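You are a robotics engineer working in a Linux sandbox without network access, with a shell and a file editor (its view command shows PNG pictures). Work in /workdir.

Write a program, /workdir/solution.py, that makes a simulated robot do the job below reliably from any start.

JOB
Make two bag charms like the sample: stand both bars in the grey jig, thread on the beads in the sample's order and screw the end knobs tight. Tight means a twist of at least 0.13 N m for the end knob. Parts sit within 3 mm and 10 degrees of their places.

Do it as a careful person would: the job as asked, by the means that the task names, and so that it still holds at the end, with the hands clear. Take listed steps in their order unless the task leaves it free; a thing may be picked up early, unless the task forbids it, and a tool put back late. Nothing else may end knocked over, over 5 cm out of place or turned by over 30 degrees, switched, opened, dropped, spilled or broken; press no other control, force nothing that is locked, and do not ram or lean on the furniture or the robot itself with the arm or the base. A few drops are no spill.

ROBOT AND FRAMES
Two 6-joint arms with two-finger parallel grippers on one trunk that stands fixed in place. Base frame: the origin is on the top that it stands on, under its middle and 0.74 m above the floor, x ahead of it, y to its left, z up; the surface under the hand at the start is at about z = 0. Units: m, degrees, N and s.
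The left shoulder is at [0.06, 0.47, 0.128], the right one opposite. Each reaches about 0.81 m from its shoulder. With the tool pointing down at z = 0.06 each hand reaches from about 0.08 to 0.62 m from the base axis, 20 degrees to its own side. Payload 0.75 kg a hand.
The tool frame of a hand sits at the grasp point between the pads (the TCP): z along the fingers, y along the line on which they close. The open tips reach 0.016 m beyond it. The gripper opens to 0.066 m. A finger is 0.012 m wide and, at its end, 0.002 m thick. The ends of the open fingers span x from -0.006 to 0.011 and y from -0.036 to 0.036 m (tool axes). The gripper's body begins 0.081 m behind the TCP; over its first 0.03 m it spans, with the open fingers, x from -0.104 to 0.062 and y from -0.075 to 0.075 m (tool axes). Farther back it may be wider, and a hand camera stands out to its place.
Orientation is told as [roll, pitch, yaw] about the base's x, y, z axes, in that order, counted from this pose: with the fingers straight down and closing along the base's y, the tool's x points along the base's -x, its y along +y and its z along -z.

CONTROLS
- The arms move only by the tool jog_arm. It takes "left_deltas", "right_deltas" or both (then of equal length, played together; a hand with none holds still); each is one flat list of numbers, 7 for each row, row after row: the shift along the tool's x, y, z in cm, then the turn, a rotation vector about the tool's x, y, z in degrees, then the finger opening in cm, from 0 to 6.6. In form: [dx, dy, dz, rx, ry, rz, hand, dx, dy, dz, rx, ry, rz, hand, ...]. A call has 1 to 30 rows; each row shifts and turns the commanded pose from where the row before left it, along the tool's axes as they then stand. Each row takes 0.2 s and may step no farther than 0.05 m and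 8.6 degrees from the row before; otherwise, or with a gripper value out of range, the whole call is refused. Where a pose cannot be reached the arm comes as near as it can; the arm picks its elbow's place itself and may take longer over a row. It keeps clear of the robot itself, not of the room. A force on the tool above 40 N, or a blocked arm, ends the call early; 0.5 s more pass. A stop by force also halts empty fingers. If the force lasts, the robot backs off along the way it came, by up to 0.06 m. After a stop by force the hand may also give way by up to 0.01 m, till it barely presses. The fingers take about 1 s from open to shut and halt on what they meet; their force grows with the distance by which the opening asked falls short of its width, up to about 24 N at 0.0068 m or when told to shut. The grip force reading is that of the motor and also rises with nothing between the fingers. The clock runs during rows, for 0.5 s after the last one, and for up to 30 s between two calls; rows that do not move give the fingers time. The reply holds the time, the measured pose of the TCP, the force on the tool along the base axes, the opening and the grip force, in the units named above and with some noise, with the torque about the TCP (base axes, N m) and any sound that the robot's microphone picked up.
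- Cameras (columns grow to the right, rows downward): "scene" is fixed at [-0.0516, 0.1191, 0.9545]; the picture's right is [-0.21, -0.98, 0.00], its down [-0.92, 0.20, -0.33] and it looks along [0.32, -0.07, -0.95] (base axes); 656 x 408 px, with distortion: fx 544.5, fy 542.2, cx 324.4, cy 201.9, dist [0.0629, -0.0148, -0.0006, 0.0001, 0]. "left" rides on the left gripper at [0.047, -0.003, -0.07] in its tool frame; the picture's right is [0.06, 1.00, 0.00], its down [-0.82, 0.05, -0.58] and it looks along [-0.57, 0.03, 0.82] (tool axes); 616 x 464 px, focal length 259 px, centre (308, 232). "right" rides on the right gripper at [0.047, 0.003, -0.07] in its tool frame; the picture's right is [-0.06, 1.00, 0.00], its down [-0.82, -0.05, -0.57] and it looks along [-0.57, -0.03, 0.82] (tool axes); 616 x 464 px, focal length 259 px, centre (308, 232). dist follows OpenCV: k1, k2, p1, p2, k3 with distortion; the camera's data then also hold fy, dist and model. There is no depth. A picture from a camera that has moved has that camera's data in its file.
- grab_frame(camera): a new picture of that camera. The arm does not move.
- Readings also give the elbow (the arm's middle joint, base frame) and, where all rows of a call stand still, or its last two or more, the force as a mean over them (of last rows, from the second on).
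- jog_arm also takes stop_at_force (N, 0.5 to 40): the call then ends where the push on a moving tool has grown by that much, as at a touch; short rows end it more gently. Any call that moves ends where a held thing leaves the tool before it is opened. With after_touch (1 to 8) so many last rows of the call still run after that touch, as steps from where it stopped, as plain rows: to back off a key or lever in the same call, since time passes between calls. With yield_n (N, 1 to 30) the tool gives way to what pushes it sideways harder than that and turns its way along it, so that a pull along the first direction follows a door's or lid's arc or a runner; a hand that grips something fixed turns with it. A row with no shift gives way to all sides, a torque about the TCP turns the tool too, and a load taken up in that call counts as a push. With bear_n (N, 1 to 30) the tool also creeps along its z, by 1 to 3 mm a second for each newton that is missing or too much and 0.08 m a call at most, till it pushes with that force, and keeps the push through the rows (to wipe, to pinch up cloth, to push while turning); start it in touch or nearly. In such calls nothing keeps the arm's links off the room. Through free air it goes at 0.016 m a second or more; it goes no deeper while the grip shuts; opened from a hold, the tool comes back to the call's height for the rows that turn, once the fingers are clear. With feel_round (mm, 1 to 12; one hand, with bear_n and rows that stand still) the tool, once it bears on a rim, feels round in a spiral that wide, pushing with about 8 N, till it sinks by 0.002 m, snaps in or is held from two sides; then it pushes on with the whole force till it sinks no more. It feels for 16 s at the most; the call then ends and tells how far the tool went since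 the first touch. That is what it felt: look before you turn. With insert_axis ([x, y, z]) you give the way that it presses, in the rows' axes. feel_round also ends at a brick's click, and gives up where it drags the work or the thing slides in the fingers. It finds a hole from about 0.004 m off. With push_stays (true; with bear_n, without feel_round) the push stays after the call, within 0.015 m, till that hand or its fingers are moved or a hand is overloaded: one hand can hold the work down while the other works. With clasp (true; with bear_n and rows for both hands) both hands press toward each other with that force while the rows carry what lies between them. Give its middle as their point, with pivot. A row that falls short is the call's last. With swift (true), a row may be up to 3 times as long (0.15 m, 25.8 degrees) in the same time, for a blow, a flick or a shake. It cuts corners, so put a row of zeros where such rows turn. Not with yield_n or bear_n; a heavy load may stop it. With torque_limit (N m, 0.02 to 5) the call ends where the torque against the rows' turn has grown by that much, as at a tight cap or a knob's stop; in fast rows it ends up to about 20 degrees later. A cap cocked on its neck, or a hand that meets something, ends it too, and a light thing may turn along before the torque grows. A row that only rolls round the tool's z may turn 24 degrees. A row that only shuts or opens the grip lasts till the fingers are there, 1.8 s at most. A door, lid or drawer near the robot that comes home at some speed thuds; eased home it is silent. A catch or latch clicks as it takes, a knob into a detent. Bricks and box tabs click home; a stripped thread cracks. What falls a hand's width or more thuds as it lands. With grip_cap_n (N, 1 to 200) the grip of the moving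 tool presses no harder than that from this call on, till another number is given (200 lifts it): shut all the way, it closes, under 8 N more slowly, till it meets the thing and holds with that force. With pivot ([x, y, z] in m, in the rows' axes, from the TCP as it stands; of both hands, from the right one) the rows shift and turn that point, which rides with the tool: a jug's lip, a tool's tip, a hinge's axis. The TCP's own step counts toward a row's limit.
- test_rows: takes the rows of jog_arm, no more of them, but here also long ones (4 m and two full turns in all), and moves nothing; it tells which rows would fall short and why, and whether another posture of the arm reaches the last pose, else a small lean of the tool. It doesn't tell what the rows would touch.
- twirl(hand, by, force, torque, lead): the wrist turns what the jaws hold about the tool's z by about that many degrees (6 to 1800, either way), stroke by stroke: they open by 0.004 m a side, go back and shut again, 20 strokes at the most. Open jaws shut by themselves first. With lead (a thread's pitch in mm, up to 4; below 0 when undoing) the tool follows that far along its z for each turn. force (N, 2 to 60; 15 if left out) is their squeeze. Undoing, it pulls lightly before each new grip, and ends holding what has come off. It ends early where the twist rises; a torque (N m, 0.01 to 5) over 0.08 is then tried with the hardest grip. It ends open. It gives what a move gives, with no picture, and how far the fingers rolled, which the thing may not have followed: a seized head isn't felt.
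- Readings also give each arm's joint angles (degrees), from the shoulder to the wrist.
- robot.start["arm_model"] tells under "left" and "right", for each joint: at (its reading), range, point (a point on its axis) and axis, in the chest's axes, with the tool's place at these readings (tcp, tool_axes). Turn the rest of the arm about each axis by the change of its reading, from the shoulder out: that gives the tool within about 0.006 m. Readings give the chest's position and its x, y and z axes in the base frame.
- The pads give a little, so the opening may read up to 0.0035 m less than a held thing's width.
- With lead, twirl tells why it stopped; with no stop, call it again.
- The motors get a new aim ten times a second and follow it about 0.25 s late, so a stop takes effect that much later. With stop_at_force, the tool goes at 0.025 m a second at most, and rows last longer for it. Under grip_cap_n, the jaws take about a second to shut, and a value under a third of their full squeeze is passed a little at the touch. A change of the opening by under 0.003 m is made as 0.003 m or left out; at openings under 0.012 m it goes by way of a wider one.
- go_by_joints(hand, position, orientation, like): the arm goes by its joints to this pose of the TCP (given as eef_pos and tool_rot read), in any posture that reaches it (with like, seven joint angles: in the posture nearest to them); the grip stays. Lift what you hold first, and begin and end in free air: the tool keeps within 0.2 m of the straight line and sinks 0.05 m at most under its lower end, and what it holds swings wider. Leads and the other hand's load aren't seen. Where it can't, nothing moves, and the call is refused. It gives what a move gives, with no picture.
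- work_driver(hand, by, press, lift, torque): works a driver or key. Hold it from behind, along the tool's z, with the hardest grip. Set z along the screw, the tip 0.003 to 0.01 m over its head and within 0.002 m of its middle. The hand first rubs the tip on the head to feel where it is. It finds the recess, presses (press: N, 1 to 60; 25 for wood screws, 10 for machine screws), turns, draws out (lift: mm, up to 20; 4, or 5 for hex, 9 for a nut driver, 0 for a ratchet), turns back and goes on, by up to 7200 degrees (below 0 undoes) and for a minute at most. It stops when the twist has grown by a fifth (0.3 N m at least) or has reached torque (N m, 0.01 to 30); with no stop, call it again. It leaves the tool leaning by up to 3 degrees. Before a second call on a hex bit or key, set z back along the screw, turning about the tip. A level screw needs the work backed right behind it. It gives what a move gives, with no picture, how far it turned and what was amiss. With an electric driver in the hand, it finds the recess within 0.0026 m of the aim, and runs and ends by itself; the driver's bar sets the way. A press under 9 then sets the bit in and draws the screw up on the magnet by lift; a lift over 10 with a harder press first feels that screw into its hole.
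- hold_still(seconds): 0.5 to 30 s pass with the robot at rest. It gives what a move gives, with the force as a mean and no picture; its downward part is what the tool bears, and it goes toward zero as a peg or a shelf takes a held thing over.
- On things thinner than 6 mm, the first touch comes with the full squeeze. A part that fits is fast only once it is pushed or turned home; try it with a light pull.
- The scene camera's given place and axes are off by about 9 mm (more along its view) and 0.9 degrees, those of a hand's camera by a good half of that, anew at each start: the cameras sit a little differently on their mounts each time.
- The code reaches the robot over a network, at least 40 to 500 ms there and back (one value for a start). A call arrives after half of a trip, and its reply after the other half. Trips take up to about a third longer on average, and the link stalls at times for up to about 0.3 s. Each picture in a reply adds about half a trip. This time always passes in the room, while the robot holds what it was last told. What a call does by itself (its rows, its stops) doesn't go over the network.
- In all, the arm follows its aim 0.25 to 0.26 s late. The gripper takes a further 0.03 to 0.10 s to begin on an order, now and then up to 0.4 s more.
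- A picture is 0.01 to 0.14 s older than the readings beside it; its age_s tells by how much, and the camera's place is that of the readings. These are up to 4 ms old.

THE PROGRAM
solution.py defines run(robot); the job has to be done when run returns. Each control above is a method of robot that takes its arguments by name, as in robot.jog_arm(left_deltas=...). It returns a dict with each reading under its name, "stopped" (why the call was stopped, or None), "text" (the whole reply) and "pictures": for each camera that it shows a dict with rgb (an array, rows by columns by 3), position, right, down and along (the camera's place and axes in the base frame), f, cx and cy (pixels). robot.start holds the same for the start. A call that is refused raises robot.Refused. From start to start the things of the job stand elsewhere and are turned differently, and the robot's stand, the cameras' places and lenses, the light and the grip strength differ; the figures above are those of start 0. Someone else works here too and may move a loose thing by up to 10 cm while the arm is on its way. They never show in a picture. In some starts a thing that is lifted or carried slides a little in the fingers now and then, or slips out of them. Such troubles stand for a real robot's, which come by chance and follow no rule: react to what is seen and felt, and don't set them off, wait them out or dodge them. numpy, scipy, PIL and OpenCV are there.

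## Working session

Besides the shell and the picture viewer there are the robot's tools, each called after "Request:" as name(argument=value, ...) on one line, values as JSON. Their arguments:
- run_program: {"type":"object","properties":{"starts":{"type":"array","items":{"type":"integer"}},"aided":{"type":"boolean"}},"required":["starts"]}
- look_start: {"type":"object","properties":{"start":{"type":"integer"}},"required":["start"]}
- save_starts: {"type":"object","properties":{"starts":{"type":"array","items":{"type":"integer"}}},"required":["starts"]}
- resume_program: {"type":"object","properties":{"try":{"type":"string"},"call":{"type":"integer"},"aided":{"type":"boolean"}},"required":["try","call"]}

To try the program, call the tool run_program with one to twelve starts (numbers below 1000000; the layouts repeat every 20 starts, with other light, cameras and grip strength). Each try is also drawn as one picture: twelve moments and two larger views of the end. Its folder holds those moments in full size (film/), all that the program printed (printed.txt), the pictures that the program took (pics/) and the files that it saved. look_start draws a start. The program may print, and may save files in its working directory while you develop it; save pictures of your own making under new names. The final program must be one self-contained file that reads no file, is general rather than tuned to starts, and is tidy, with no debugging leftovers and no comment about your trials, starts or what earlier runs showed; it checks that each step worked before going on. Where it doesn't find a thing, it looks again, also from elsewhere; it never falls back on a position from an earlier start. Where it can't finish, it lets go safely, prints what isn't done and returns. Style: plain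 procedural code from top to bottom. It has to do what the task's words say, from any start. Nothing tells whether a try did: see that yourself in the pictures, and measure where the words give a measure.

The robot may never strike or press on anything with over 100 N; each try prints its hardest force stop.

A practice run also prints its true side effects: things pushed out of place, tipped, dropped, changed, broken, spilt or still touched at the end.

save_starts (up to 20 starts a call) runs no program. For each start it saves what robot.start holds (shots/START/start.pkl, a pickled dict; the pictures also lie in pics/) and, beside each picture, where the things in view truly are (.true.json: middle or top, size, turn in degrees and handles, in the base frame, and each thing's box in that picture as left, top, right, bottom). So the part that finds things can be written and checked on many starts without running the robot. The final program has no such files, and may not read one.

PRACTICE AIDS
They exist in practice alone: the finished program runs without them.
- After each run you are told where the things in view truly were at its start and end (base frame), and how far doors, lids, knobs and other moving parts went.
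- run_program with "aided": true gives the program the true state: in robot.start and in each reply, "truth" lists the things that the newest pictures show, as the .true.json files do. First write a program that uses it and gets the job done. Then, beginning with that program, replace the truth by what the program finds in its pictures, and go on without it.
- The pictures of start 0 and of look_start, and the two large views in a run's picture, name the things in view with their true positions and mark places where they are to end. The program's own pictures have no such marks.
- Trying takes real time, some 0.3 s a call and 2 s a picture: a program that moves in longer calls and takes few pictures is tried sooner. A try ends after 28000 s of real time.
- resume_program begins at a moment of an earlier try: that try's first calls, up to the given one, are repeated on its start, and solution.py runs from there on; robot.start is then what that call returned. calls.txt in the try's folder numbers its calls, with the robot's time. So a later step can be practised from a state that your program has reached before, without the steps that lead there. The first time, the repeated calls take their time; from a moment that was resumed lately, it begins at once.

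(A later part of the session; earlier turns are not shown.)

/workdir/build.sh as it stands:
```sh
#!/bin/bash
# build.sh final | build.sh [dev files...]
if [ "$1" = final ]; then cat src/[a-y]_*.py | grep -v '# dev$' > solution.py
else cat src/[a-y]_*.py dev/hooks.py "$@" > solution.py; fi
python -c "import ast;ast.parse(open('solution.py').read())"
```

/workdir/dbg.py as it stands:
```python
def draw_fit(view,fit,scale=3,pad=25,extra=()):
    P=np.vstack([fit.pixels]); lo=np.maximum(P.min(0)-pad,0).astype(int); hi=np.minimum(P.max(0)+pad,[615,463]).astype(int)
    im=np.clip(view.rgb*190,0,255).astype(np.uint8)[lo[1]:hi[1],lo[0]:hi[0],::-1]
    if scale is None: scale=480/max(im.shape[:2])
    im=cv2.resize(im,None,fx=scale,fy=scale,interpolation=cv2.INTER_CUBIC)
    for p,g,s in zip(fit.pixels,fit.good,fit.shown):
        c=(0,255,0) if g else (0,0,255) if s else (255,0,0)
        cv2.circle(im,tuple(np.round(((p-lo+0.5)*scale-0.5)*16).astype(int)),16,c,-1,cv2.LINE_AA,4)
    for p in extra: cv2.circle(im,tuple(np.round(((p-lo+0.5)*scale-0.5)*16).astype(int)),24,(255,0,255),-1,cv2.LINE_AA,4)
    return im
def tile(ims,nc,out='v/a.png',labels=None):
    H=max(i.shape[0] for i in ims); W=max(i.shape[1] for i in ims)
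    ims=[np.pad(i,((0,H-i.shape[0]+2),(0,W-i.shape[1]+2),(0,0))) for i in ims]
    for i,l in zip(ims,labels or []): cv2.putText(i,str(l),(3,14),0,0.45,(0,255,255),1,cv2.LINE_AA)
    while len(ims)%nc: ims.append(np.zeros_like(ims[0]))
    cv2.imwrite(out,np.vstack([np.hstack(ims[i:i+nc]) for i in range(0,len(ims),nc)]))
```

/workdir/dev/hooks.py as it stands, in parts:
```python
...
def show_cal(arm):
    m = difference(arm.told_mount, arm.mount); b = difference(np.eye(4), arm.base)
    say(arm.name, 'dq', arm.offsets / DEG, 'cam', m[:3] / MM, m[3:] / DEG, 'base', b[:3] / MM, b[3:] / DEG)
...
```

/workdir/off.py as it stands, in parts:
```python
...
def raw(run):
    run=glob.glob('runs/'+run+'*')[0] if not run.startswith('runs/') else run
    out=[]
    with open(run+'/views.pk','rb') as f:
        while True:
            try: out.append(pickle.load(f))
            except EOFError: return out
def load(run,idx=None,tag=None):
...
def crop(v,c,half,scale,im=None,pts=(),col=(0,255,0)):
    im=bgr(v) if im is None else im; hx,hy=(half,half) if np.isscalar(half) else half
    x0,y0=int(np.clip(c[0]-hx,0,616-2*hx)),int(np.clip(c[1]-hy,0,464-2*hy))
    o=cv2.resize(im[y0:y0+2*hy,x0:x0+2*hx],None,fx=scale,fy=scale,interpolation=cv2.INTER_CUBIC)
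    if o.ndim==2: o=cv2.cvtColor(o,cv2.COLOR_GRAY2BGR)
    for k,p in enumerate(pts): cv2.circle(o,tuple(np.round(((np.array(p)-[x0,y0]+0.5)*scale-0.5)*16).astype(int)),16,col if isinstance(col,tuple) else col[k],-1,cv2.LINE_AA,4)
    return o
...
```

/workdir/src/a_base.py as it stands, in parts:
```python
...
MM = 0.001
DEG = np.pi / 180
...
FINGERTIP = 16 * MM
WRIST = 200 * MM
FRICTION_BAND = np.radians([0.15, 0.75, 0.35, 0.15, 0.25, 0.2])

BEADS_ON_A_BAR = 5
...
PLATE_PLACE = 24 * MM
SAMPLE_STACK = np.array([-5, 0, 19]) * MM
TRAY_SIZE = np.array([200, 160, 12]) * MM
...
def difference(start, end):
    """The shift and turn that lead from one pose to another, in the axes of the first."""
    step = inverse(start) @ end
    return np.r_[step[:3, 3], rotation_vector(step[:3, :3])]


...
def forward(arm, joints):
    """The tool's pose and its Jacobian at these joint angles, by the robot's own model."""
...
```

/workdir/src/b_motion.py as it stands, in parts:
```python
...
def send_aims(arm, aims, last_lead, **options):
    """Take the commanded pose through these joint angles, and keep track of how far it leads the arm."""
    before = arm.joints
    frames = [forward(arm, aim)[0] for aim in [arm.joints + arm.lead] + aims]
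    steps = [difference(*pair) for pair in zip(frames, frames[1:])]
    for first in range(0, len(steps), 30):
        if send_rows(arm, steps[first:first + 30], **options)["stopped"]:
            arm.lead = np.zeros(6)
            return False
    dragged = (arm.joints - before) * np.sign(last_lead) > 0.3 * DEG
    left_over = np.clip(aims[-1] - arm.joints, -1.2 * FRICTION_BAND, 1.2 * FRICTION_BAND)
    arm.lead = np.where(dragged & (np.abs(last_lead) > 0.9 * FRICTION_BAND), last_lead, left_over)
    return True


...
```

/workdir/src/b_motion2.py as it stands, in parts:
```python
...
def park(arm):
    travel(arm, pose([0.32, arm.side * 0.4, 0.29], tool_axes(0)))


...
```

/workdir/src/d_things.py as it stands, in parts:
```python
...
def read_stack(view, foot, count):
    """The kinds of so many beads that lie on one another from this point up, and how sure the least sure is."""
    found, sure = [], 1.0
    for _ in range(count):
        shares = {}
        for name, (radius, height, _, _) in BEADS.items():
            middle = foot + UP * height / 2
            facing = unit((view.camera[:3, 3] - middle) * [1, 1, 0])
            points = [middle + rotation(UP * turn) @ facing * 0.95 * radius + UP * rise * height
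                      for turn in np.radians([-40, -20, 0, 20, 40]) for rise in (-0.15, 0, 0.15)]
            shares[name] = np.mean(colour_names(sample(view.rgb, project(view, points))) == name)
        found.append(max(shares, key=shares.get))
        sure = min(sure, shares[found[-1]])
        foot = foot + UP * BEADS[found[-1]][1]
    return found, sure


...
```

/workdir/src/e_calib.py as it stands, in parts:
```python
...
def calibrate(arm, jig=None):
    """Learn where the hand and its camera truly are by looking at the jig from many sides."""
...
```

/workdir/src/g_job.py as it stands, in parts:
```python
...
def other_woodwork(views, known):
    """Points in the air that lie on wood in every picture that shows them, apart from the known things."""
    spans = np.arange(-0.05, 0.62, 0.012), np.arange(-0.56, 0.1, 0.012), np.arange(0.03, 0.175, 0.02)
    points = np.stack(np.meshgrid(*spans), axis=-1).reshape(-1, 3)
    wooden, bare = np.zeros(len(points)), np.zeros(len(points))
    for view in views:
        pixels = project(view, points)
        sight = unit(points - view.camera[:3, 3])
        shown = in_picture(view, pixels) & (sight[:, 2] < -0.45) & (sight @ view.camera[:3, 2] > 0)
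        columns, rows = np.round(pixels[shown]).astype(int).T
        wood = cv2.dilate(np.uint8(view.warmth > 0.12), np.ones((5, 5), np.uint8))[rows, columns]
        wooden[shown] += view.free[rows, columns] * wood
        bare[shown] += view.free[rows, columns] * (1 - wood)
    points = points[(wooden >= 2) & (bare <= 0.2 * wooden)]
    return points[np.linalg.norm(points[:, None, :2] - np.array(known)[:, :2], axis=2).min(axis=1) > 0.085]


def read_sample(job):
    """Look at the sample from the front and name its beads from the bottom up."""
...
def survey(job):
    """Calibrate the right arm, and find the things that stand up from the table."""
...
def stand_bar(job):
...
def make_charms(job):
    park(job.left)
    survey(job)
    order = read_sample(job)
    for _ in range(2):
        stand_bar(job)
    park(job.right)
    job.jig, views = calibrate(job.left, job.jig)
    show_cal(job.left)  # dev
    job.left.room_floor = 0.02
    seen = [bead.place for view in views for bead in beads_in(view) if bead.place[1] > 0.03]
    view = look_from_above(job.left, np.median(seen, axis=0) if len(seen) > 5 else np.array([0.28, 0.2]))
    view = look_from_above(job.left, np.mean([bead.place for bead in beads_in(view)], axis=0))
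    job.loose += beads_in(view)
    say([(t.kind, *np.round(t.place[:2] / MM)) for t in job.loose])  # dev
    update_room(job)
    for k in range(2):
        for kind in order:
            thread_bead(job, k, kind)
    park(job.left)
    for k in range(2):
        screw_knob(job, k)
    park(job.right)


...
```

View /workdir/v/a.png

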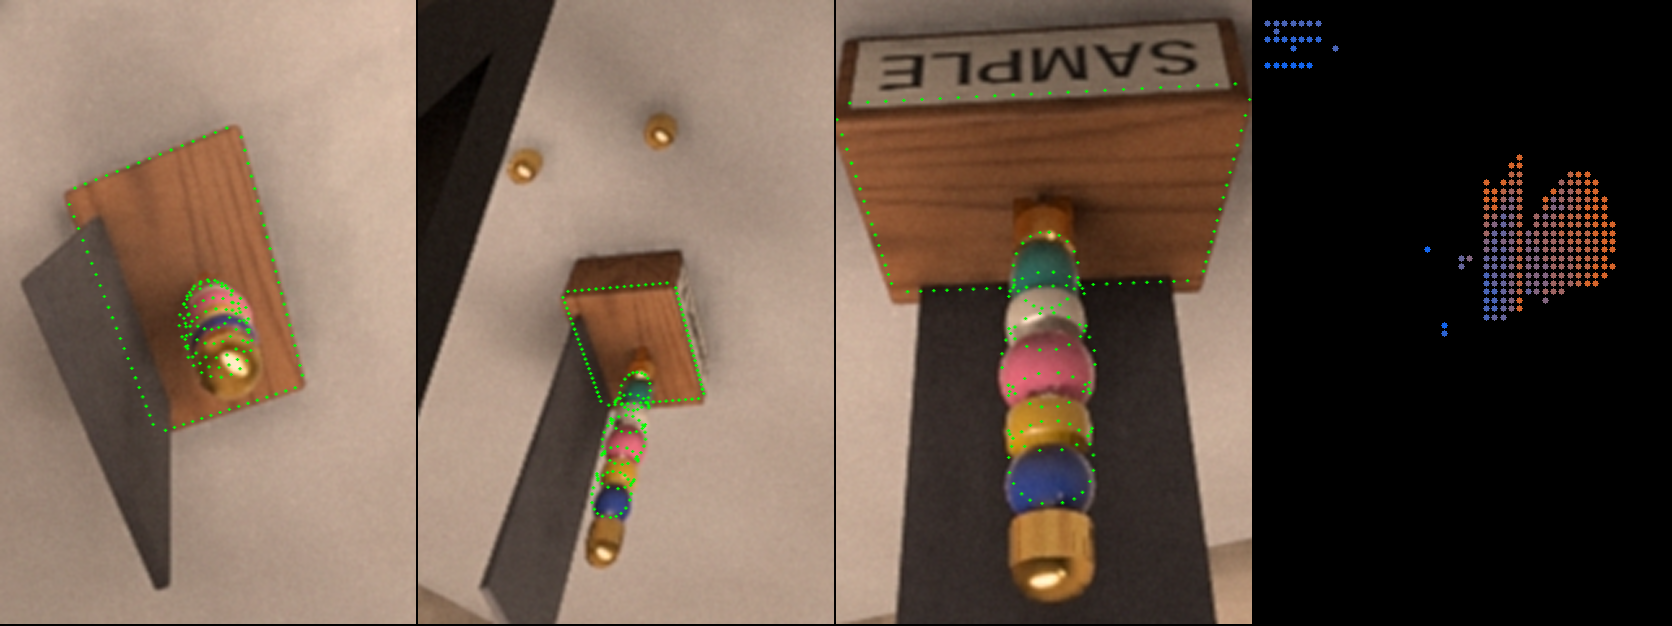

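```bash
cd /workdir && python - <<'E'
import re
def sub(f,a,b):
    s=open(f).read(); assert s.count(a)==1,(f,a,s.count(a)); open(f,'w').write(s.replace(a,b))
sub('src/b_motion.py','''    before = arm.joints
    frames = [forward(arm, aim)[0] for aim in [arm.joints + arm.lead] + aims]
    steps = [difference(*pair) for pair in zip(frames, frames[1:])]
''','''    before, steps = arm.joints, []
    for start, end in zip([arm.joints + arm.lead] + aims, aims):
        for count in range(1, 100):
            frames = [forward(arm, joints)[0] for joints in np.linspace(start, end, count + 1)]
            parts = np.array([difference(*pair) for pair in zip(frames, frames[1:])])
            if np.all(np.linalg.norm(parts.reshape(-1, 2, 3), axis=2) < ROW_LIMITS):
                break
        steps.extend(parts)
''')
sub('src/a_base.py','''WRIST = 200 * MM
''','''WRIST = 200 * MM
ROW_LIMITS = np.array([49 * MM, 8.4 * DEG])
''')
sub('src/a_base.py','np.array([-5, 0, 19])','np.array([-6, 0, 21])')
sub('src/d_things.py','for rise in (-0.15, 0, 0.15)]','for rise in (-0.05, 0.1, 0.25)]')
sub('src/g_job.py','''    points = np.stack(np.meshgrid(*spans), axis=-1).reshape(-1, 3)
    wooden''','''    points = np.stack(np.meshgrid(*spans), axis=-1).reshape(-1, 3)
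    wooden''')
sub('src/g_job.py','''    points = points[(wooden >= 2) & (bare <= 0.2 * wooden)]
''','''    solid = ((wooden >= 2) & (bare <= 0.2 * wooden)).reshape(-1, len(spans[2]))
    points = points[np.logical_and.accumulate(solid, axis=1).ravel()]
''')
E
./build.sh
```

```text
(no output)
```

Request:
run_program(starts=[0], aided=true)

```text
start 0: the program ran to its end; ended at 157 s after 102 calls; force stops 0; side effects: none; picture: runs/012_start0/film.png
truly, at the start (base frame, m): beading jig middle [0.217, -0.044, 0.012], turned 161.0 degrees; charm bar middle [0.18, -0.156, 0.055], turned -86.0 degrees; teal bead middle [0.38, 0.209, 0.011], turned 89.0 degrees; white bead middle [0.379, 0.123, 0.009], turned 89.0 degrees; pink bead middle [0.288, 0.21, 0.012], turned 89.0 degrees; yellow bead middle [0.287, 0.124, 0.009], turned 89.0 degrees; blue bead middle [0.288, 0.167, 0.011], turned 89.0 degrees; charm bar middle [0.184, -0.206, 0.055], turned -86.0 degrees; teal bead middle [0.335, 0.253, 0.011], turned 89.0 degrees; white bead middle [0.334, 0.167, 0.009], turned 89.0 degrees; pink bead middle [0.333, 0.124, 0.012], turned 89.0 degrees; yellow bead middle [0.289, 0.253, 0.009], turned 89.0 degrees; blue bead middle [0.38, 0.166, 0.011], turned 89.0 degrees; end knob middle [0.334, -0.214, 0.008], turned 105.0 degrees; end knob middle [0.401, -0.242, 0.008], turned 149.0 degrees; red bead middle [0.334, 0.21, 0.012], turned 89.0 degrees
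truly, at the end (base frame, m): beading jig middle [0.217, -0.044, 0.012], turned 161.0 degrees; charm bar middle [0.25, -0.056, 0.057], turned 161.0 degrees; teal bead middle [0.38, 0.209, 0.011], turned 89.0 degrees; white bead middle [0.379, 0.123, 0.009], turned 89.0 degrees; pink bead middle [0.288, 0.21, 0.012], turned 89.0 degrees; yellow bead middle [0.287, 0.124, 0.009], turned 89.0 degrees; blue bead middle [0.288, 0.167, 0.011], turned 89.0 degrees; charm bar middle [0.184, -0.033, 0.057], turned 160.0 degrees; teal bead middle [0.335, 0.253, 0.011], turned 89.0 degrees; white bead middle [0.334, 0.167, 0.009], turned 89.0 degrees; pink bead middle [0.333, 0.124, 0.012], turned 89.0 degrees; yellow bead middle [0.289, 0.253, 0.009], turned 89.0 degrees; blue bead middle [0.38, 0.166, 0.011], turned 89.0 degrees; end knob middle [0.334, -0.214, 0.008], turned 105.0 degrees; end knob middle [0.401, -0.242, 0.008], turned 149.0 degrees; purple bead middle [0.381, 0.252, 0.011], turned 89.0 degrees
[23 41s v10] right dq [-0.06 -0.21  0.52  2.   -0.92 -0.87] cam [-0.59 -3.    3.07] [ 0.16  0.   -0.09] base [ 0.02 -0.01  0.44] [-0.25 -0.28 -0.  ]
[31 56s v14] knobs [array([ 332.  , -211.23,    8.  ]), array([ 399.68, -237.23,    8.  ])] wood 450
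[31 56s v14]   chose cost 1.13 room 18 {}
[33 62s v15] sample ['teal', 'white', 'pink', 'yellow', 'blue'] 0.8
[33 62s v15]   chose cost 1.60 room 15 {}
[33 62s v15]   chose cost 1.59 room 16 {}
[35 68s v16] holder 0.99 [-0.26  0.25  0.85  0.    0.06  0.03]
[38 71s v16] bar grasp miss out/side/up [ 0.42  0.19 -0.7 ] rot [-0.  -0.2  0. ] Fz 5.0 w 24.2
[43 75s v17]   chose cost 1.91 room 72 {}
[45 81s v18]   jig 0.87 n83 [-0.84  0.1  -0.81 -0.03  0.06 -0.01]
[48 83s v19]   jig 0.77 n69 [ 0.04 -0.08  0.45  0.01  0.04 -0.05]
[49 84s v19]  in 22 miss out/side/up [ 0.18 -0.47 -1.07] rot [ 0.3 -0.  -0. ] Fz -1.4 w 2.6
[50 86s v19]  in 19 miss out/side/up [0.58 0.61 0.65] rot [-0.1 -0.  -0. ] Fz 4.5 w 2.6
[51 86s v19]  in 17 miss out/side/up [0.52 0.24 0.56] rot [-0.2 -0.1 -0. ] Fz 4.2 w 2.6
[52 88s v19]  in 14 miss out/side/up [ 0.16 -0.23  1.46] rot [-0.2 -0.1 -0. ] Fz 5.1 w 2.6
[53 88s v19]  in 11 miss out/side/up [-0.04  0.1   1.87] rot [-0.2 -0.1  0. ] Fz 5.1 w 2.6
[55 90s v19] bar in miss out/side/up [-0.26  0.33  1.08] rot [ 0.3 -0.1 -0.1] Fz 8.8 w 2.6
[57 93s v19]   chose cost 0.10 room 38 {}
[59 99s v20] holder 0.99 [-2.36  1.56  0.28  0.   -0.14  1.32]
[62 103s v20] bar grasp miss out/side/up [-0.22  0.31 -0.26] rot [-0.4  0.2 -0.4] Fz 4.7 w 24.4
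[67 108s v21]   chose cost 1.94 room 19 {}
[69 113s v22]   jig 0.79 n75 [ 0.09  0.09  0.06 -0.01  0.02  0.04]
[72 115s v23]   jig 0.67 n76 [-0.21 -0.06  0.18  0.02 -0.02  0.02]
[73 116s v23]  in 22 miss out/side/up [ 0.56 -0.6   0.04] rot [0.  0.1 0. ] Fz 3.4 w 2.6
[74 118s v23]  in 19 miss out/side/up [ 1.33 -0.62 -1.38] rot [ 0.1 -0.2  0.8] Fz 4.6 w 2.6
[75 118s v23]  in 17 miss out/side/up [-0.15 -0.25 -0.34] rot [ 0.1  0.2 -0.2] Fz 3.0 w 2.6
[76 119s v23]  in 14 miss out/side/up [ 0.22 -0.3  -0.35] rot [-0.2 -0.1 -0.2] Fz 4.7 w 2.6
[77 120s v23]  in 11 miss out/side/up [-0.32 -0.26  1.84] rot [-0.2 -0.1  0.3] Fz 3.2 w 2.6
[79 122s v23] bar in miss out/side/up [-0.21  0.41  1.19] rot [-0.1 -0.  -0.1] Fz 8.4 w 2.6
Not finished: the jig is not to be seen
[102 157s v33] end
```

```bash
cd /workdir && cat > sub.py <<'E'
def sub(f,a,b):
    s=open(f).read(); assert s.count(a)==1,(f,a,s.count(a)); open(f,'w').write(s.replace(a,b))
E
python - <<'E'
from sub import sub
sub('src/g_job.py','''    park(job.left)
    survey(job)
    order = read_sample(job)
    for _ in range(2):
        stand_bar(job)
    park(job.right)
    job.jig, views = calibrate(job.left, job.jig)
    show_cal(job.left)  # dev
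''','''    park(job.left)
    survey(job)
    order = read_sample(job)
    park(job.right)
    job.jig, views = calibrate(job.left, job.jig)
    show_cal(job.left)  # dev
    park(job.left)
    for _ in range(2):
        stand_bar(job)
    park(job.right)
''')
E
./build.sh
```

```text
(no output)
```

Request:
run_program(starts=[0], aided=true)

```text
start 0: the program ran to its end; ended at 559 s after 400 calls; force stops 0; side effects: none; picture: runs/013_start0/film.png
truly, at the start (base frame, m): beading jig middle [0.217, -0.044, 0.012], turned 161.0 degrees; charm bar middle [0.18, -0.156, 0.055], turned -86.0 degrees; teal bead middle [0.38, 0.209, 0.011], turned 89.0 degrees; white bead middle [0.379, 0.123, 0.009], turned 89.0 degrees; pink bead middle [0.288, 0.21, 0.012], turned 89.0 degrees; yellow bead middle [0.287, 0.124, 0.009], turned 89.0 degrees; blue bead middle [0.288, 0.167, 0.011], turned 89.0 degrees; charm bar middle [0.184, -0.206, 0.055], turned -86.0 degrees; teal bead middle [0.335, 0.253, 0.011], turned 89.0 degrees; white bead middle [0.334, 0.167, 0.009], turned 89.0 degrees; pink bead middle [0.333, 0.124, 0.012], turned 89.0 degrees; yellow bead middle [0.289, 0.253, 0.009], turned 89.0 degrees; blue bead middle [0.38, 0.166, 0.011], turned 89.0 degrees; end knob middle [0.334, -0.214, 0.008], turned 105.0 degrees; end knob middle [0.401, -0.242, 0.008], turned 149.0 degrees; red bead middle [0.334, 0.21, 0.012], turned 89.0 degrees
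truly, at the end (base frame, m): beading jig middle [0.217, -0.044, 0.012], turned 161.0 degrees; charm bar middle [0.25, -0.056, 0.057], turned 160.0 degrees; teal bead middle [0.249, -0.055, 0.04], turned 121.0 degrees; white bead middle [0.146, 0.128, 0.005], turned 113.0 degrees; pink bead middle [0.135, 0.083, 0.01], turned 107.0 degrees; yellow bead middle [0.238, -0.038, 0.029], turned 59.0 degrees; blue bead middle [0.452, 0.046, 0.008], turned 13.0 degrees; charm bar middle [0.184, -0.032, 0.057], turned 161.0 degrees; teal bead middle [-0.008, -0.226, 0.008], turned -112.0 degrees; white bead middle [0.095, -0.153, 0.008], turned 150.0 degrees; pink bead middle [0.249, -0.055, 0.055], turned 75.0 degrees; yellow bead middle [0.177, -0.014, 0.032], turned -5.0 degrees; blue bead middle [0.235, 0.11, 0.007], turned -159.0 degrees; end knob middle [0.25, -0.056, 0.108], turned -153.0 degrees; end knob middle [0.145, -0.133, 0.008], turned -57.0 degrees; rack side middle [0.312, -0.455, 0.085], turned -90.0 degrees
[-0.2  -0.92  1.49] rot [ 0.3 -0.1  0.1] Fz 12.2 w 29.9
[358 438s v120]   held 0.85 w 14.0 [ 0.25  0.   10.76] [ 0.27 -0.64  0.45]
[360 442s v121]   jig 0.70 n126 [ 1.09 -0.54  0.43  0.02 -0.   -0.08]
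[360 442s v121]   held 0.68 w 14.0 [ 0.53 -0.64 11.21] [ 0.1  -0.03 -0.16]
[362 444s v121]  knob 6 miss out/side/up [2.33 0.36 0.75] rot [ 0.1 -0.5 -0.3] Fz 3.6 w 14.0
[363 445s v121]  knob 3 miss out/side/up [-0.07 -0.43 -0.9 ] rot [-0.3 -0.1  0.4] Fz 3.6 w 14.0
[364 446s v121]  knob 1 miss out/side/up [-0.25 -1.27  0.87] rot [-0.  -0.1 -0.2] Fz 3.7 w 14.0
[365 447s v121]  knob -1 miss out/side/up [ 0.36 -0.78  1.05] rot [ 0.2 -0.1 -0.1] Fz 4.8 w 14.0
[366 448s v121]  knob -3 miss out/side/up [-0.15 -0.69  0.85] rot [ 0.2 -0.1  0.6] Fz 5.0 w 14.0
[367 449s v121]  knob -5 miss out/side/up [0.68 0.34 1.75] rot [ 0.2 -0.2 -0.1] Fz 5.5 w 14.0
   [call 369 stopped: the arm has no room for the strokes]
[369 498s v122] TWIRL fingers rolled: 232.0 | strokes: 6 | stopped: the arm has no room for the strokes
[369 498s v122]  after miss out/side/up [-0.98 -1.2  -8.48] rot [  0.5  -0.5 153.2] Fz -0.8 w 13.8
[370 498s v123]   jig 0.62 n141 [-0.74  1.67  0.91 -0.08 -0.08 -0.09]
[373 500s v124]   chose cost 0.00 room 21 {'yaw': 75, 'lean': 0}
[373 500s v124]   chose cost 2.51 room 6 {'yaw': -86}
[375 504s v125]    knob fit 0.78 [-0.4  -2.35 -0.09] true [0.401, -0.242, 0.008] tilt 0
[377 505s v126]    knob fit 0.75 [ 0.17 -0.95 -0.08] true [0.401, -0.242, 0.008] tilt 0
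[381 509s v126]  grasp miss out/side/up [ 0.75 -0.04  1.68] rot [-0.2 -0.1  0.2] Fz 11.2 w 29.6
[385 512s v128]   held 0.65 w 13.8 [-0.2   0.   11.17] [ 1.33 -0.65 -0.07]
[388 521s v129]   jig 0.61 n121 [ 0.26 -1.25  0.39  0.08 -0.01  0.04]
[388 521s v129]   held 0.80 w 13.8 [ 1.13 -0.65 11.1 ] [ 0.27 -0.12 -0.3 ]
[390 523s v129]  knob 6 miss out/side/up [ 1.91 -0.39  0.14] rot [ 0.2 -0.2  0.4] Fz -1.7 w 13.8
[391 524s v129]  knob 3 miss out/side/up [1.15 0.83 0.58] rot [-0.1 -0.1 -0.2] Fz 1.2 w 13.8
[392 525s v129]  knob 1 miss out/side/up [ 1.35 -0.37  0.96] rot [ 0.2 -0.2  0.3] Fz 1.8 w 13.8
[393 526s v129]  knob -1 miss out/side/up [ 1.03 -0.35  2.76] rot [ 0.2 -0.2 -0.1] Fz 0.3 w 13.8
   [call 395 stopped: the grip shut on nothing]
[395 551s v130] TWIRL fingers rolled: 150.0 | strokes: 2 | stopped: the grip shut on nothing
[395 551s v130]  after miss out/side/up [-1.21 -0.48 -3.06] rot [ 0.1 -0.8 69.4] Fz -1.6 w 0.0
[396 551s v131]   jig 0.68 n79 [-1.01 -0.22 -0.87  0.02  0.07 -0.06]
[400 559s v132] end
```

```bash
cd /workdir && awk '/^\[[0-9]+ /' runs/013_start0/printed.txt | sed -n '30,125p' | cut -c1-170; grep -n "^\[('\|^.*('teal'" runs/013_start0/printed.txt | head -2
```

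```text
[103 171s v34] bar in miss out/side/up [-0.51  0.47  1.01] rot [-0.1 -0.2  0.2] Fz 8.4 w 2.6
[110 183s v36] [('knob', np.float64(332.0), np.float64(-211.0)), ('knob', np.float64(400.0), np.float64(-237.0)), ('white', np.float64(375.0), np.float64(127.0)), ('blue'
[110 183s v36]   chose cost 0.35 room 17 {'yaw': -70, 'lean': 10}
[110 183s v36]   chose cost 0.68 room 10 {'yaw': -99}
[112 188s v37]    teal fit 0.38 [ 0.59 -0.19 -0.  ] true [0.38, 0.209, 0.011] tilt 0
[114 189s v38]    teal fit 0.30 [-0.32 -0.48 -0.04] true [0.38, 0.209, 0.011] tilt 0
[116 191s v38]  grasp miss out/side/up [-0.26  0.25 -0.2 ] rot [0.2 0.  0. ] Fz 6.1 w 28.9
[120 194s v40]   held 0.70 w 13.5 [-0.11  0.   10.97] [ 1.75 -0.21  0.26]
[122 198s v41]   jig 0.83 n138 [ 0.94 -0.61  0.38 -0.15  0.03  0.2 ]
[122 198s v41]   held 0.53 w 13.5 [ 1.64 -0.21 11.24] [-0.05 -0.05  0.11]
[124 200s v41]  thread 6 miss out/side/up [1.94 0.17 0.85] rot [-0.1 -0.4  0.3] Fz 3.5 w 13.5
[125 201s v41]  thread 2 miss out/side/up [ 0.37 -0.43 -2.95] rot [ 0.  -0.  -0.2] Fz 0.7 w 13.5
[127 203s v42]  thread -3 miss out/side/up [ 0.18 -0.68  2.66] rot [ 0.1 -0.1  0.2] Fz -0.2 w 13.5
[128 204s v42]  thread -10 miss out/side/up [ 0.18 -0.63  1.24] rot [-0.1 -0.2 -0.2] Fz 4.4 w 13.5
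[129 204s v42]  thread -20 miss out/side/up [ 0.87 -1.13  1.46] rot [0.1 0.  0.3] Fz 4.1 w 13.5
[133 207s v44] stack (['teal'], np.float64(0.4))
[133 207s v44]   chose cost 0.35 room 16 {'yaw': -70, 'lean': 10}
[133 207s v44]   chose cost 0.73 room 9 {'yaw': -47}
[135 210s v45]    white fit 0.10 [1.09 0.18 0.01] true [0.372, 0.125, 0.009] tilt 0
[137 212s v46]    white fit 0.15 [ 0.08  0.22 -0.  ] true [0.372, 0.125, 0.009] tilt 0
[140 215s v46]  grasp miss out/side/up [-0.48  0.03  0.21] rot [0.  0.  0.1] Fz -3.2 w 30.7
[144 218s v48]   held 0.17 w 15.6 [-1.25  0.   13.51] [-0.15  0.03 -0.16]
[146 221s v49]   jig 0.73 n142 [-0.09  0.39  0.15 -0.05 -0.04 -0.02]
[146 221s v49]   held 0.20 w 15.6 [-1.4   0.03 13.36] [1.3  0.14 0.01]
[148 224s v49]  thread 6 miss out/side/up [2.29 0.02 1.32] rot [ 0.  -0.2 -0.3] Fz 3.8 w 15.6
[149 225s v49]  thread 2 miss out/side/up [ 1.09 -0.71 -0.78] rot [ 0.   0.1 -0.1] Fz 1.7 w 15.6
[151 226s v50]  thread -3 miss out/side/up [ 0.19 -0.81  2.51] rot [-0.  -0.3  0. ] Fz 4.2 w 15.6
[152 227s v50]  thread -10 miss out/side/up [-0.67 -0.88 -2.48] rot [0.1 0.1 0.2] Fz 4.5 w 15.6
[153 228s v50]  thread -20 miss out/side/up [-0.46 -0.59  0.52] rot [0.1 0.1 0.2] Fz 5.5 w 15.6
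[157 231s v52] stack (['teal', 'teal'], np.float64(0.4666666666666667))
[157 231s v52]   chose cost 0.35 room 18 {'yaw': -70, 'lean': 10}
[157 231s v52]   chose cost 0.66 room 9 {'yaw': -52}
[159 234s v53]    pink fit 0.07 [-0.9  -0.18 -0.  ] true [0.326, 0.126, 0.012] tilt 0
[161 235s v54]    pink fit 0.25 [-0.64  0.8  -0.01] true [0.326, 0.126, 0.012] tilt 0
[163 238s v54]  grasp miss out/side/up [0.31 0.58 0.3 ] rot [-0.1  0.   0. ] Fz 6.1 w 33.8
[167 240s v56]   held 0.30 w 18.2 [2.17 0.   9.78] [-0.42  0.02  0.09]
[169 243s v57]   jig 0.78 n141 [ 0.07 -0.42 -0.16 -0.07 -0.03  0.03]
[169 243s v57]   held 0.17 w 18.2 [1.75 0.02 9.87] [ 0.89 -0.17  0.17]
[171 246s v57]  thread 6 miss out/side/up [ 2.25 -0.54  0.03] rot [ 0.1 -0.4  0.1] Fz 2.9 w 18.2
[172 247s v57]  thread 2 miss out/side/up [-0.54  0.54 -4.38] rot [ 0.1  0.3 -0.1] Fz 2.6 w 18.2
[174 248s v58]  thread -3 miss out/side/up [0.1  1.49 0.01] rot [-0.1  0.1 -0.2] Fz 2.9 w 18.2
[175 249s v58]  thread -10 miss out/side/up [-0.21 -0.25 -1.61] rot [-0.2 -0.1  0.1] Fz 1.5 w 18.2
[176 250s v58]  thread -20 miss out/side/up [ 0.58 -0.15  3.64] rot [ 0.2 -0.4  0.1] Fz 4.8 w 18.2
[180 253s v60] stack (['teal', 'white', 'pink'], np.float64(0.26666666666666666))
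[180 253s v60]   chose cost 0.35 room 17 {'yaw': -70, 'lean': 10}
[180 253s v60]   chose cost 0.04 room 13 {'yaw': -57}
[182 256s v61]    yellow fit 0.45 [-0.08  1.66  0.03] true [0.285, 0.129, 0.009] tilt 0
[184 257s v62]    yellow fit 0.45 [ 0.85 -1.4   0.07] true [0.285, 0.129, 0.009] tilt 0
[186 260s v62]  grasp miss out/side/up [ 0.21 -0.53  0.09] rot [ 0.  -0.2  0.1] Fz 6.8 w 32.0
[190 263s v64]   held 0.45 w 15.6 [ 0.42  0.   13.12] [ 0.32 -0.2  -0.06]
[192 265s v65]   jig 0.75 n140 [ 0.17 -0.16  0.12 -0.04 -0.01 -0.02]
[192 265s v65]   held 0.42 w 15.6 [ 0.74 -0.2  13.06] [ 0.04  0.   -0.16]
[194 268s v65]  thread 6 miss out/side/up [2.54 1.08 1.  ] rot [-0.1 -0.4  0.2] Fz 1.9 w 15.6
[195 269s v65]  thread 2 miss out/side/up [ 0.39  1.3  -2.12] rot [-0.2  0.  -0.4] Fz 3.8 w 15.6
[197 270s v66]  thread -3 miss out/side/up [0.61 0.72 2.89] rot [-0.1 -0.4  0.2] Fz 5.8 w 15.6
[198 271s v66]  thread -10 miss out/side/up [ 1.23 -0.2   7.21] rot [ 0.1 -0.9  0.1] Fz 13.2 w 15.6
[199 272s v66]  thread -20 miss out/side/up [-2.45 -0.56 -7.72] rot [ 0.   1.1 -0.4] Fz 4.2 w 15.3
[203 275s v68] stack (['yellow', 'teal', 'pink', 'pink'], np.float64(0.0))
[203 275s v68]   chose cost 0.35 room 17 {'yaw': -70, 'lean': 10}
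[203 275s v68]   chose cost 0.08 room 18 {'yaw': -29}
[205 279s v69]    blue fit 0.10 [-0.06  0.7  -0.  ] true [0.376, 0.176, 0.011] tilt 0
[207 280s v70]    blue fit 0.10 [-1.8  -0.57  0.  ] true [0.376, 0.176, 0.011] tilt 0
[209 282s v70]  grasp miss out/side/up [-0.77  0.52 -0.17] rot [-0.   0.2  0.1] Fz 7.8 w 29.4
[213 285s v72]   held 0.15 w 15.6 [-1.02  0.   11.78] [-0.02  0.07 -0.08]
[215 288s v73]   jig 0.73 n142 [-0.19  0.19 -0.    0.01 -0.02 -0.02]
[215 288s v73]   held 0.25 w 15.6 [-1.04  0.07 11.7 ] [ 0.71  0.03 -0.07]
[217 291s v73]  thread 6 miss out/side/up [2.12 0.91 2.05] rot [-0.2 -0.5 -0.1] Fz 4.3 w 15.6
[218 292s v73]  thread 2 miss out/side/up [ 0.46  0.03 -0.73] rot [ 0.2 -0.1  0. ] Fz 2.6 w 15.6
[220 294s v74]  thread -3 miss out/side/up [ 0.49 -0.19  2.97] rot [ 0.1 -0.1 -0.1] Fz 3.3 w 15.6
[221 294s v74]  thread -10 miss out/side/up [ 3.34 -0.68  8.47] rot [-0.1 -1.5 -0. ] Fz 14.1 w 15.6
[222 295s v74]  thread -20 miss out/side/up [-2.16 -0.23 -6.77] rot [-0.1  1.1 -0. ] Fz 4.5 w 15.6
[226 298s v76] stack (['yellow', 'white', 'pink', 'pink', 'white'], np.float64(0.06666666666666667))
[226 298s v76]   chose cost 0.00 room 15 {'yaw': -77, 'lean': 0}
[226 298s v76]   chose cost 0.81 room 9 {'yaw': -53}
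[228 302s v77]    teal fit 0.07 [ 0.91 -1.1   0.01] true [0.329, 0.263, 0.011] tilt 0
[230 303s v78]    teal fit 0.15 [-0.32  0.99 -0.  ] true [0.329, 0.263, 0.011] tilt 0
[234 307s v78]  grasp miss out/side/up [-1.03 -0.43  0.26] rot [ 0.   0.1 -0.1] Fz 5.3 w 29.4
[238 310s v80]   held 0.23 w 13.3 [-1.32  0.    9.46] [-1.29 -0.03 -0.06]
[240 314s v81]   jig 0.68 n91 [-0.69  0.06 -0.65  0.03 -0.09  0.18]
[240 314s v81]   held 0.30 w 13.3 [-2.61 -0.03  9.4 ] [-0.66 -0.2  -0.06]
[242 316s v81]  thread 6 miss out/side/up [1.38 0.26 1.01] rot [-0.1 -0.2 -0.1] Fz -1.5 w 13.3
[243 317s v81]  thread 2 miss out/side/up [ 1.15  0.12 -0.98] rot [0.  0.1 0.2] Fz 2.4 w 13.3
[245 319s v82]  thread -3 miss out/side/up [-0.3   0.05 -1.49] rot [0.  0.3 0.3] Fz 2.4 w 13.3
[246 320s v82]  thread -10 miss out/side/up [ 0.02  0.1  -0.49] rot [ 0.  -0.   0.2] Fz 1.5 w 13.3
[247 321s v82]  thread -20 miss out/side/up [-1.01  0.07 -2.19] rot [-0.1 -0.1 -0.4] Fz 4.4 w 13.3
[251 323s v84] stack (['yellow'], 1.0)
[251 323s v84]   chose cost 0.00 room 14 {'yaw': -76, 'lean': 0}
[251 323s v84]   chose cost 0.09 room 12 {'yaw': -48}
[253 327s v85]    white fit 0.12 [-0.91 -0.23 -0.  ] true [0.331, 0.178, 0.009] tilt 0
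[255 328s v86]    white fit 0.15 [-0.62  1.12  0.01] true [0.331, 0.178, 0.009] tilt 0
[258 332s v86]  grasp miss out/side/up [ 0.53 -0.32 -0.46] rot [-0.2 -0.2  0. ] Fz -2.5 w 31.2
[262 334s v88]   held 0.12 w 15.6 [ 0.42  0.   11.83] [-1.07 -0.08 -0.23]
[264 338s v89]   jig 0.67 n94 [ 0.08  0.01 -0.44  0.04 -0.09  0.03]
[264 338s v89]   held 0.23 w 15.6 [-0.65 -0.08 11.6 ] [-0.43 -0.05 -0.03]
[266 340s v89]  thread 6 miss out/side/up [ 1.4   0.54 -0.24] rot [-0.2  0.2 -0. ] Fz -2.8 w 15.6
[267 342s v89]  thread 2 miss out/side/up [ 3.24 -0.37  1.4 ] rot [ 0.1 -0.7 -0. ] Fz 1.4 w 15.6
31:[110 183s v36] [('knob', np.float64(332.0), np.float64(-211.0)), ('knob', np.float64(400.0), np.float64(-237.0)), ('white', np.float64(375.0), np.float64(127.0)), ('blue', np.float64(374.0), np.float64(171.0)), ('pink', np.float64(328.0), np.float64(128.0)), ('teal', np.float64(375.0), np.float64(214.0)), ('white', np.float64(328.0), np.float64(171.0)), ('yellow', np.float64(282.0), np.float64(128.0)), ('purple', np.float64(375.0), np.float64(258.0)), ('red', np.float64(328.0), np.float64(215.0)), ('blue', np.float64(282.0), np.float64(171.0)), ('teal', np.float64(328.0), np.float64(258.0)), ('pink', np.float64(282.0), np.float64(215.0)), ('yellow', np.float64(282.0), np.float64(258.0))]
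```

```bash
cd /workdir && cat > t21.py <<'E'
from off import *
run=sys.argv[1]; idx=[]
for a in sys.argv[3:]: idx+=list(range(int(a.split('-')[0]),int(a.split('-')[-1])+1))
V=load(run,idx)
tile([crop(V[k],(308,190),(110,110),1.5) for k in idx],int(sys.argv[2]),labels=['%d %s'%(k,V[k].tag[-20:]) for k in idx])
E
python t21.py 013_start0 4 37-52
```

```text
(no output)
```

View /workdir/v/a.png

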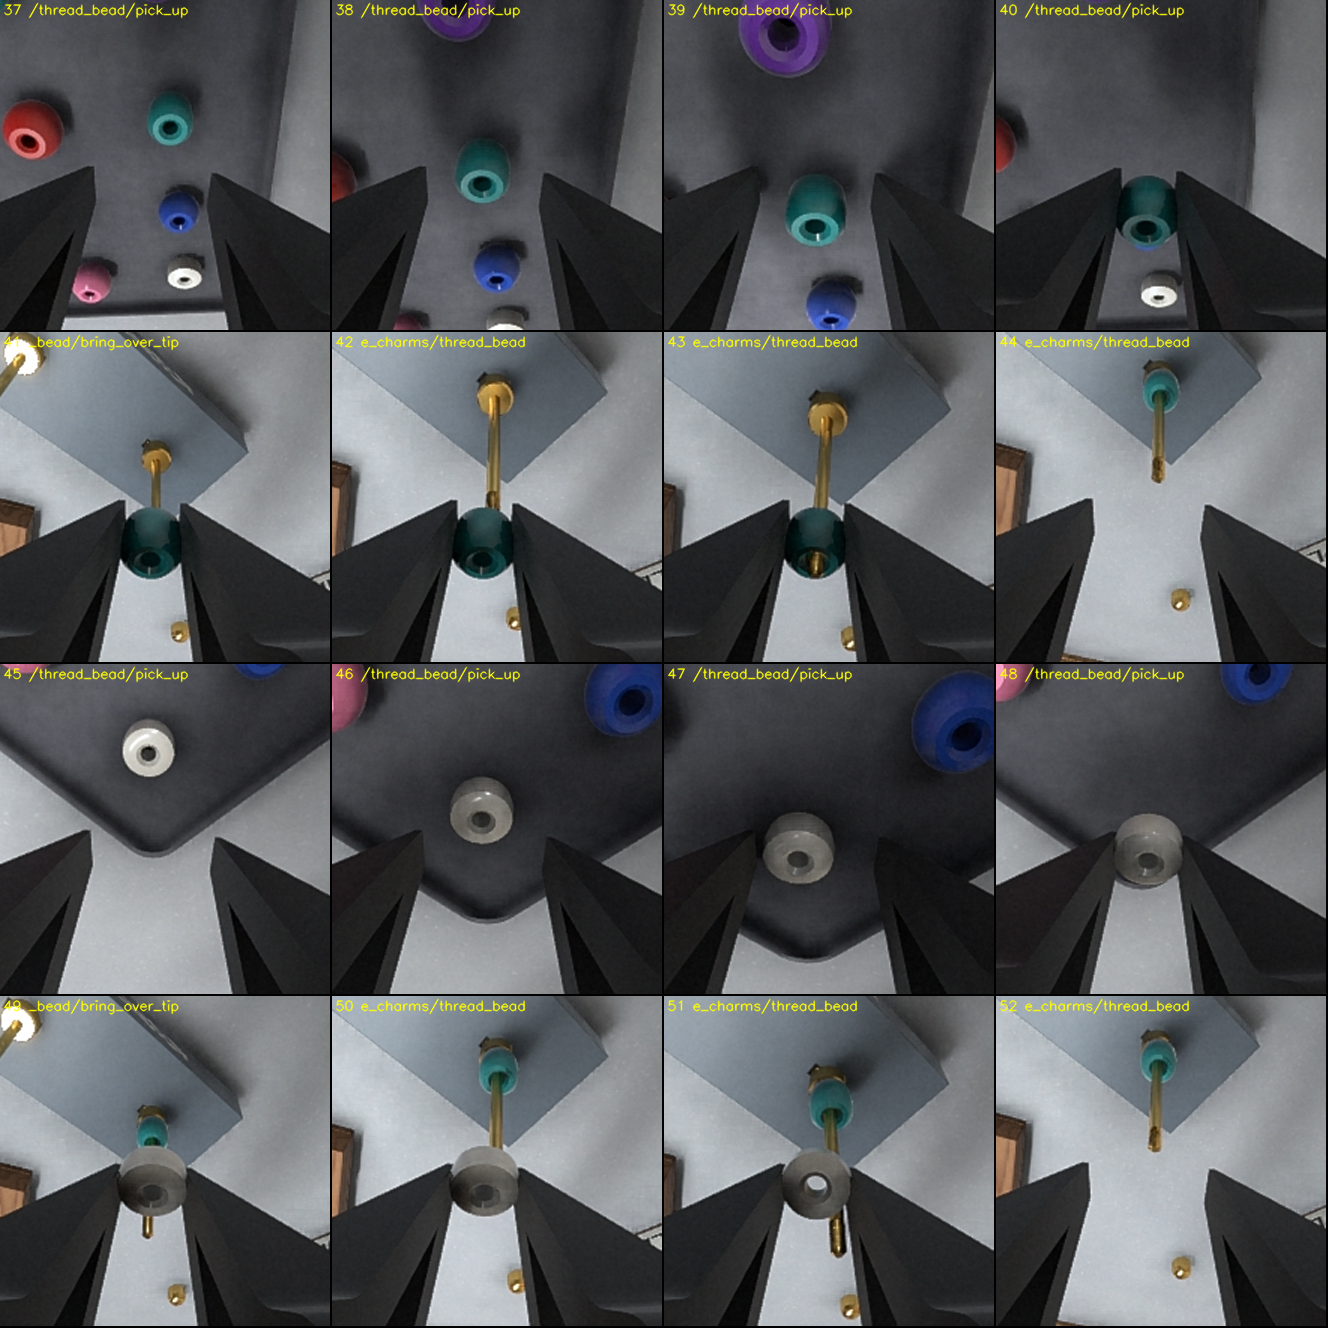

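```bash
cd /workdir && cat > t22.py <<'E'
from off import *
R=raw('013_start0')
last={}
for k,r in enumerate(R):
    for t in r['truth'] or []:
        if 'bead' in t['name'] and 'jig' not in t['name'] or 'tray' in t['name']:
            c=np.array(t['centre'])
            same=[p for p in last.get(t['name'],[]) if np.linalg.norm(p-c)<0.0015]
            if not same:
                last.setdefault(t['name'],[]).append(c)
                if k>20 and c[2]<0.016 and k<100: print(k,r['call'],t['name'],c*1000,t.get('turn'),t['tilt'])
print(R[37]['truth'][0])
E
python t22.py | head -70; grep -n "size" -A4 shots/0/pics/000_scene.true.json | head -0; python - <<'E'
import json
for t in json.load(open('/workdir/shots/0/pics/000_scene.true.json')) if isinstance(json.load(open('/workdir/shots/0/pics/000_scene.true.json')),list) else json.load(open('/workdir/shots/0/pics/000_scene.true.json'))['things']: print(t['name'],t.get('size'))
E
```

```text
35 108 red bead [334. 210.  12.] None 0
37 112 purple bead [381. 252.  11.] None 0
40 120 white bead [372. 125.   9.] None 0
40 120 pink bead [280. 211.  12.] None 0
40 120 yellow bead [280. 125.   9.] None 0
40 120 blue bead [280. 168.  11.] None 0
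40 120 teal bead [326. 254.  11.] None 0
40 120 white bead [326. 168.   9.] None 0
40 120 pink bead [326. 125.  12.] None 0
40 120 yellow bead [280. 254.   9.] None 0
40 120 blue bead [372. 168.  11.] None 0
40 120 purple bead [372. 254.  11.] None 0
45 135 bead tray [326. 190.   6.] None 0
52 157 white bead [146. 128.   5.] None 0
56 167 pink bead [282. 215.  12.] None 0
56 167 yellow bead [285. 129.   9.] None 0
56 167 blue bead [284. 172.  11.] None 0
56 167 teal bead [327. 259.  11.] None 0
56 167 white bead [329. 173.   9.] None 0
56 167 yellow bead [281. 258.   9.] None 0
56 167 blue bead [375. 174.  11.] None 0
56 167 bead tray [329. 195.   6.] None 0
64 190 pink bead [283. 217.  12.] None 0
64 190 blue bead [285. 174.  11.] None 0
64 190 teal bead [328. 261.  11.] None 0
64 190 white bead [330. 175.   9.] None 0
64 190 yellow bead [282. 260.   9.] None 0
64 190 blue bead [376. 176.  11.] None 0
72 213 pink bead [284. 219.  12.] None 0
72 213 blue bead [285. 176.  11.] None 0
72 213 teal bead [329. 263.  11.] None 0
72 213 white bead [331. 178.   9.] None 0
72 213 yellow bead [283. 262.   9.] None 0
72 213 bead tray [331. 198.   6.] None 0
76 226 blue bead [235. 110.   7.] None 180
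77 228 red bead [330. 220.  12.] None 0
84 251 teal bead [  -7. -223.    8.] None 87
85 253 teal bead [  -8. -226.    8.] None 87
{'name': 'beading jig', 'centre': [0.217, -0.044, 0.012], 'size': [0.14, 0.06, 0.024], 'yaw': 161.0, 'tilt': 0, 'foot_top_z': [0.0, 0.024]}
beading jig [0.14, 0.06, 0.024]
charm bar [0.014, 0.014, 0.098]
teal bead [0.015, 0.015, 0.014]
white bead [0.017, 0.017, 0.01]
pink bead [0.02, 0.02, 0.016]
yellow bead [0.017, 0.017, 0.01]
blue bead [0.017, 0.017, 0.013]
charm bar [0.014, 0.014, 0.098]
teal bead [0.015, 0.015, 0.014]
white bead [0.017, 0.017, 0.01]
pink bead [0.02, 0.02, 0.016]
yellow bead [0.017, 0.017, 0.01]
blue bead [0.017, 0.017, 0.013]
end knob [0.015, 0.015, 0.016]
end knob [0.015, 0.015, 0.016]
red bead [0.02, 0.02, 0.016]
```

```bash
cd /workdir && sed -n '364,372p;393,396p' runs/013_start0/calls.txt | cut -c1-400; python - <<'E'
from off import *
R=raw('013_start0')
print(np.degrees(R[0]['arm']['limits']).T)
for k in range(119,133): 
    print(k,R[k]['call'],R[k]['tag'][-25:],np.degrees(R[k]['arm']['joints']).round(1),R[k]['arm']['width'],[(t['centre'],t['yaw'],t['tilt']) for t in R[k]['truth'] if 'knob' in t['name']])
E
python t21.py 013_start0 4 117-132
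```

```text
364 446.2 s jog_arm
365 447.2 s jog_arm
366 448.2 s jog_arm
367 449.1 s jog_arm
368 449.4 s grab_frame
369 497.5 s twirl
370 497.7 s grab_frame
371 499.4 s jog_arm
372 500.4 s jog_arm
393 526.3 s jog_arm
394 526.5 s grab_frame
395 551.4 s twirl
396 551.7 s grab_frame
[[-175. -104.    2. -175. -105. -175.]
 [ 175.   70.  178.  175.  126.  175.]]
119 355 charms/screw_knob/pick_up [ 43.8  16.2 111.6  -1.6  52.5 -59.2] 0.0299 [([0.334, -0.214, 0.008], 105.0, 0), ([0.401, -0.242, 0.008], 149.0, 0)]
120 358 charms/screw_knob/pick_up [ 44.1  12.7 110.1  -1.7  58.1 -59.1] 0.014 [([0.33, -0.216, 0.037], 105.0, 0), ([0.401, -0.242, 0.008], 149.0, 0)]
121 360 screw_knob/bring_over_tip [65.8 16.1 85.5 -1.9 79.   1. ] 0.014 [([0.239, -0.08, 0.131], 67.0, 0), ([0.401, -0.242, 0.008], 149.0, 0)]
122 368 make_charms/screw_knob [66.  21.6 80.9 -1.8 78.   0.8] 0.014 [([0.247, -0.056, 0.112], 67.0, 0), ([0.401, -0.242, 0.008], 149.0, 0)]
123 370 make_charms/screw_knob [ 66.   21.8  81.5  -2.1  77.4 154.1] 0.0138 [([0.249, -0.056, 0.108], -154.0, 1), ([0.401, -0.242, 0.008], 149.0, 0)]
124 373 make_charms/screw_knob [ 65.9  21.3  77.   -2.   83.  154.2] 0.0296 [([0.25, -0.056, 0.108], -153.0, 0), ([0.401, -0.242, 0.008], 149.0, 0)]
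125 375 charms/screw_knob/pick_up [ 33.9  17.1 100.2  -0.4  63.1 119.6] 0.0296 [([0.25, -0.056, 0.108], -153.0, 0), ([0.401, -0.242, 0.008], 149.0, 0)]
126 377 charms/screw_knob/pick_up [ 34.2  20.1 102.2  -1.5  58.3 120.7] 0.0296 [([0.25, -0.056, 0.108], -153.0, 0), ([0.401, -0.242, 0.008], 149.0, 0)]
127 382 charms/screw_knob/pick_up [ 34.   21.2 103.4  -1.7  55.9 120.2] 0.0296 [([0.25, -0.056, 0.108], -153.0, 0), ([0.401, -0.242, 0.008], 149.0, 0)]
128 385 charms/screw_knob/pick_up [ 34.1  18.4 101.4  -1.4  61.3 119.8] 0.0138 [([0.25, -0.056, 0.108], -153.0, 0), ([0.398, -0.242, 0.037], 149.0, 2)]
129 388 screw_knob/bring_over_tip [74.7 15.4 86.4 -2.3 78.9  1. ] 0.0138 [([0.25, -0.056, 0.108], -153.0, 0), ([0.176, -0.061, 0.131], -51.0, 2)]
130 394 make_charms/screw_knob [74.7 21.1 80.3 -1.8 78.9  0.6] 0.0138 [([0.25, -0.056, 0.108], -153.0, 0), ([0.183, -0.034, 0.119], -50.0, 1)]
131 396 make_charms/screw_knob [74.8 20.6 82.  -2.2 77.3 70.4] 0.0 [([0.25, -0.056, 0.108], -153.0, 0), ([0.145, -0.133, 0.008], -57.0, 90)]
132 399 make_charms/screw_knob [74.8 20.  77.9 -2.1 82.5 70.3] 0.0299 [([0.25, -0.056, 0.108], -153.0, 0), ([0.145, -0.133, 0.008], -57.0, 90)]
```

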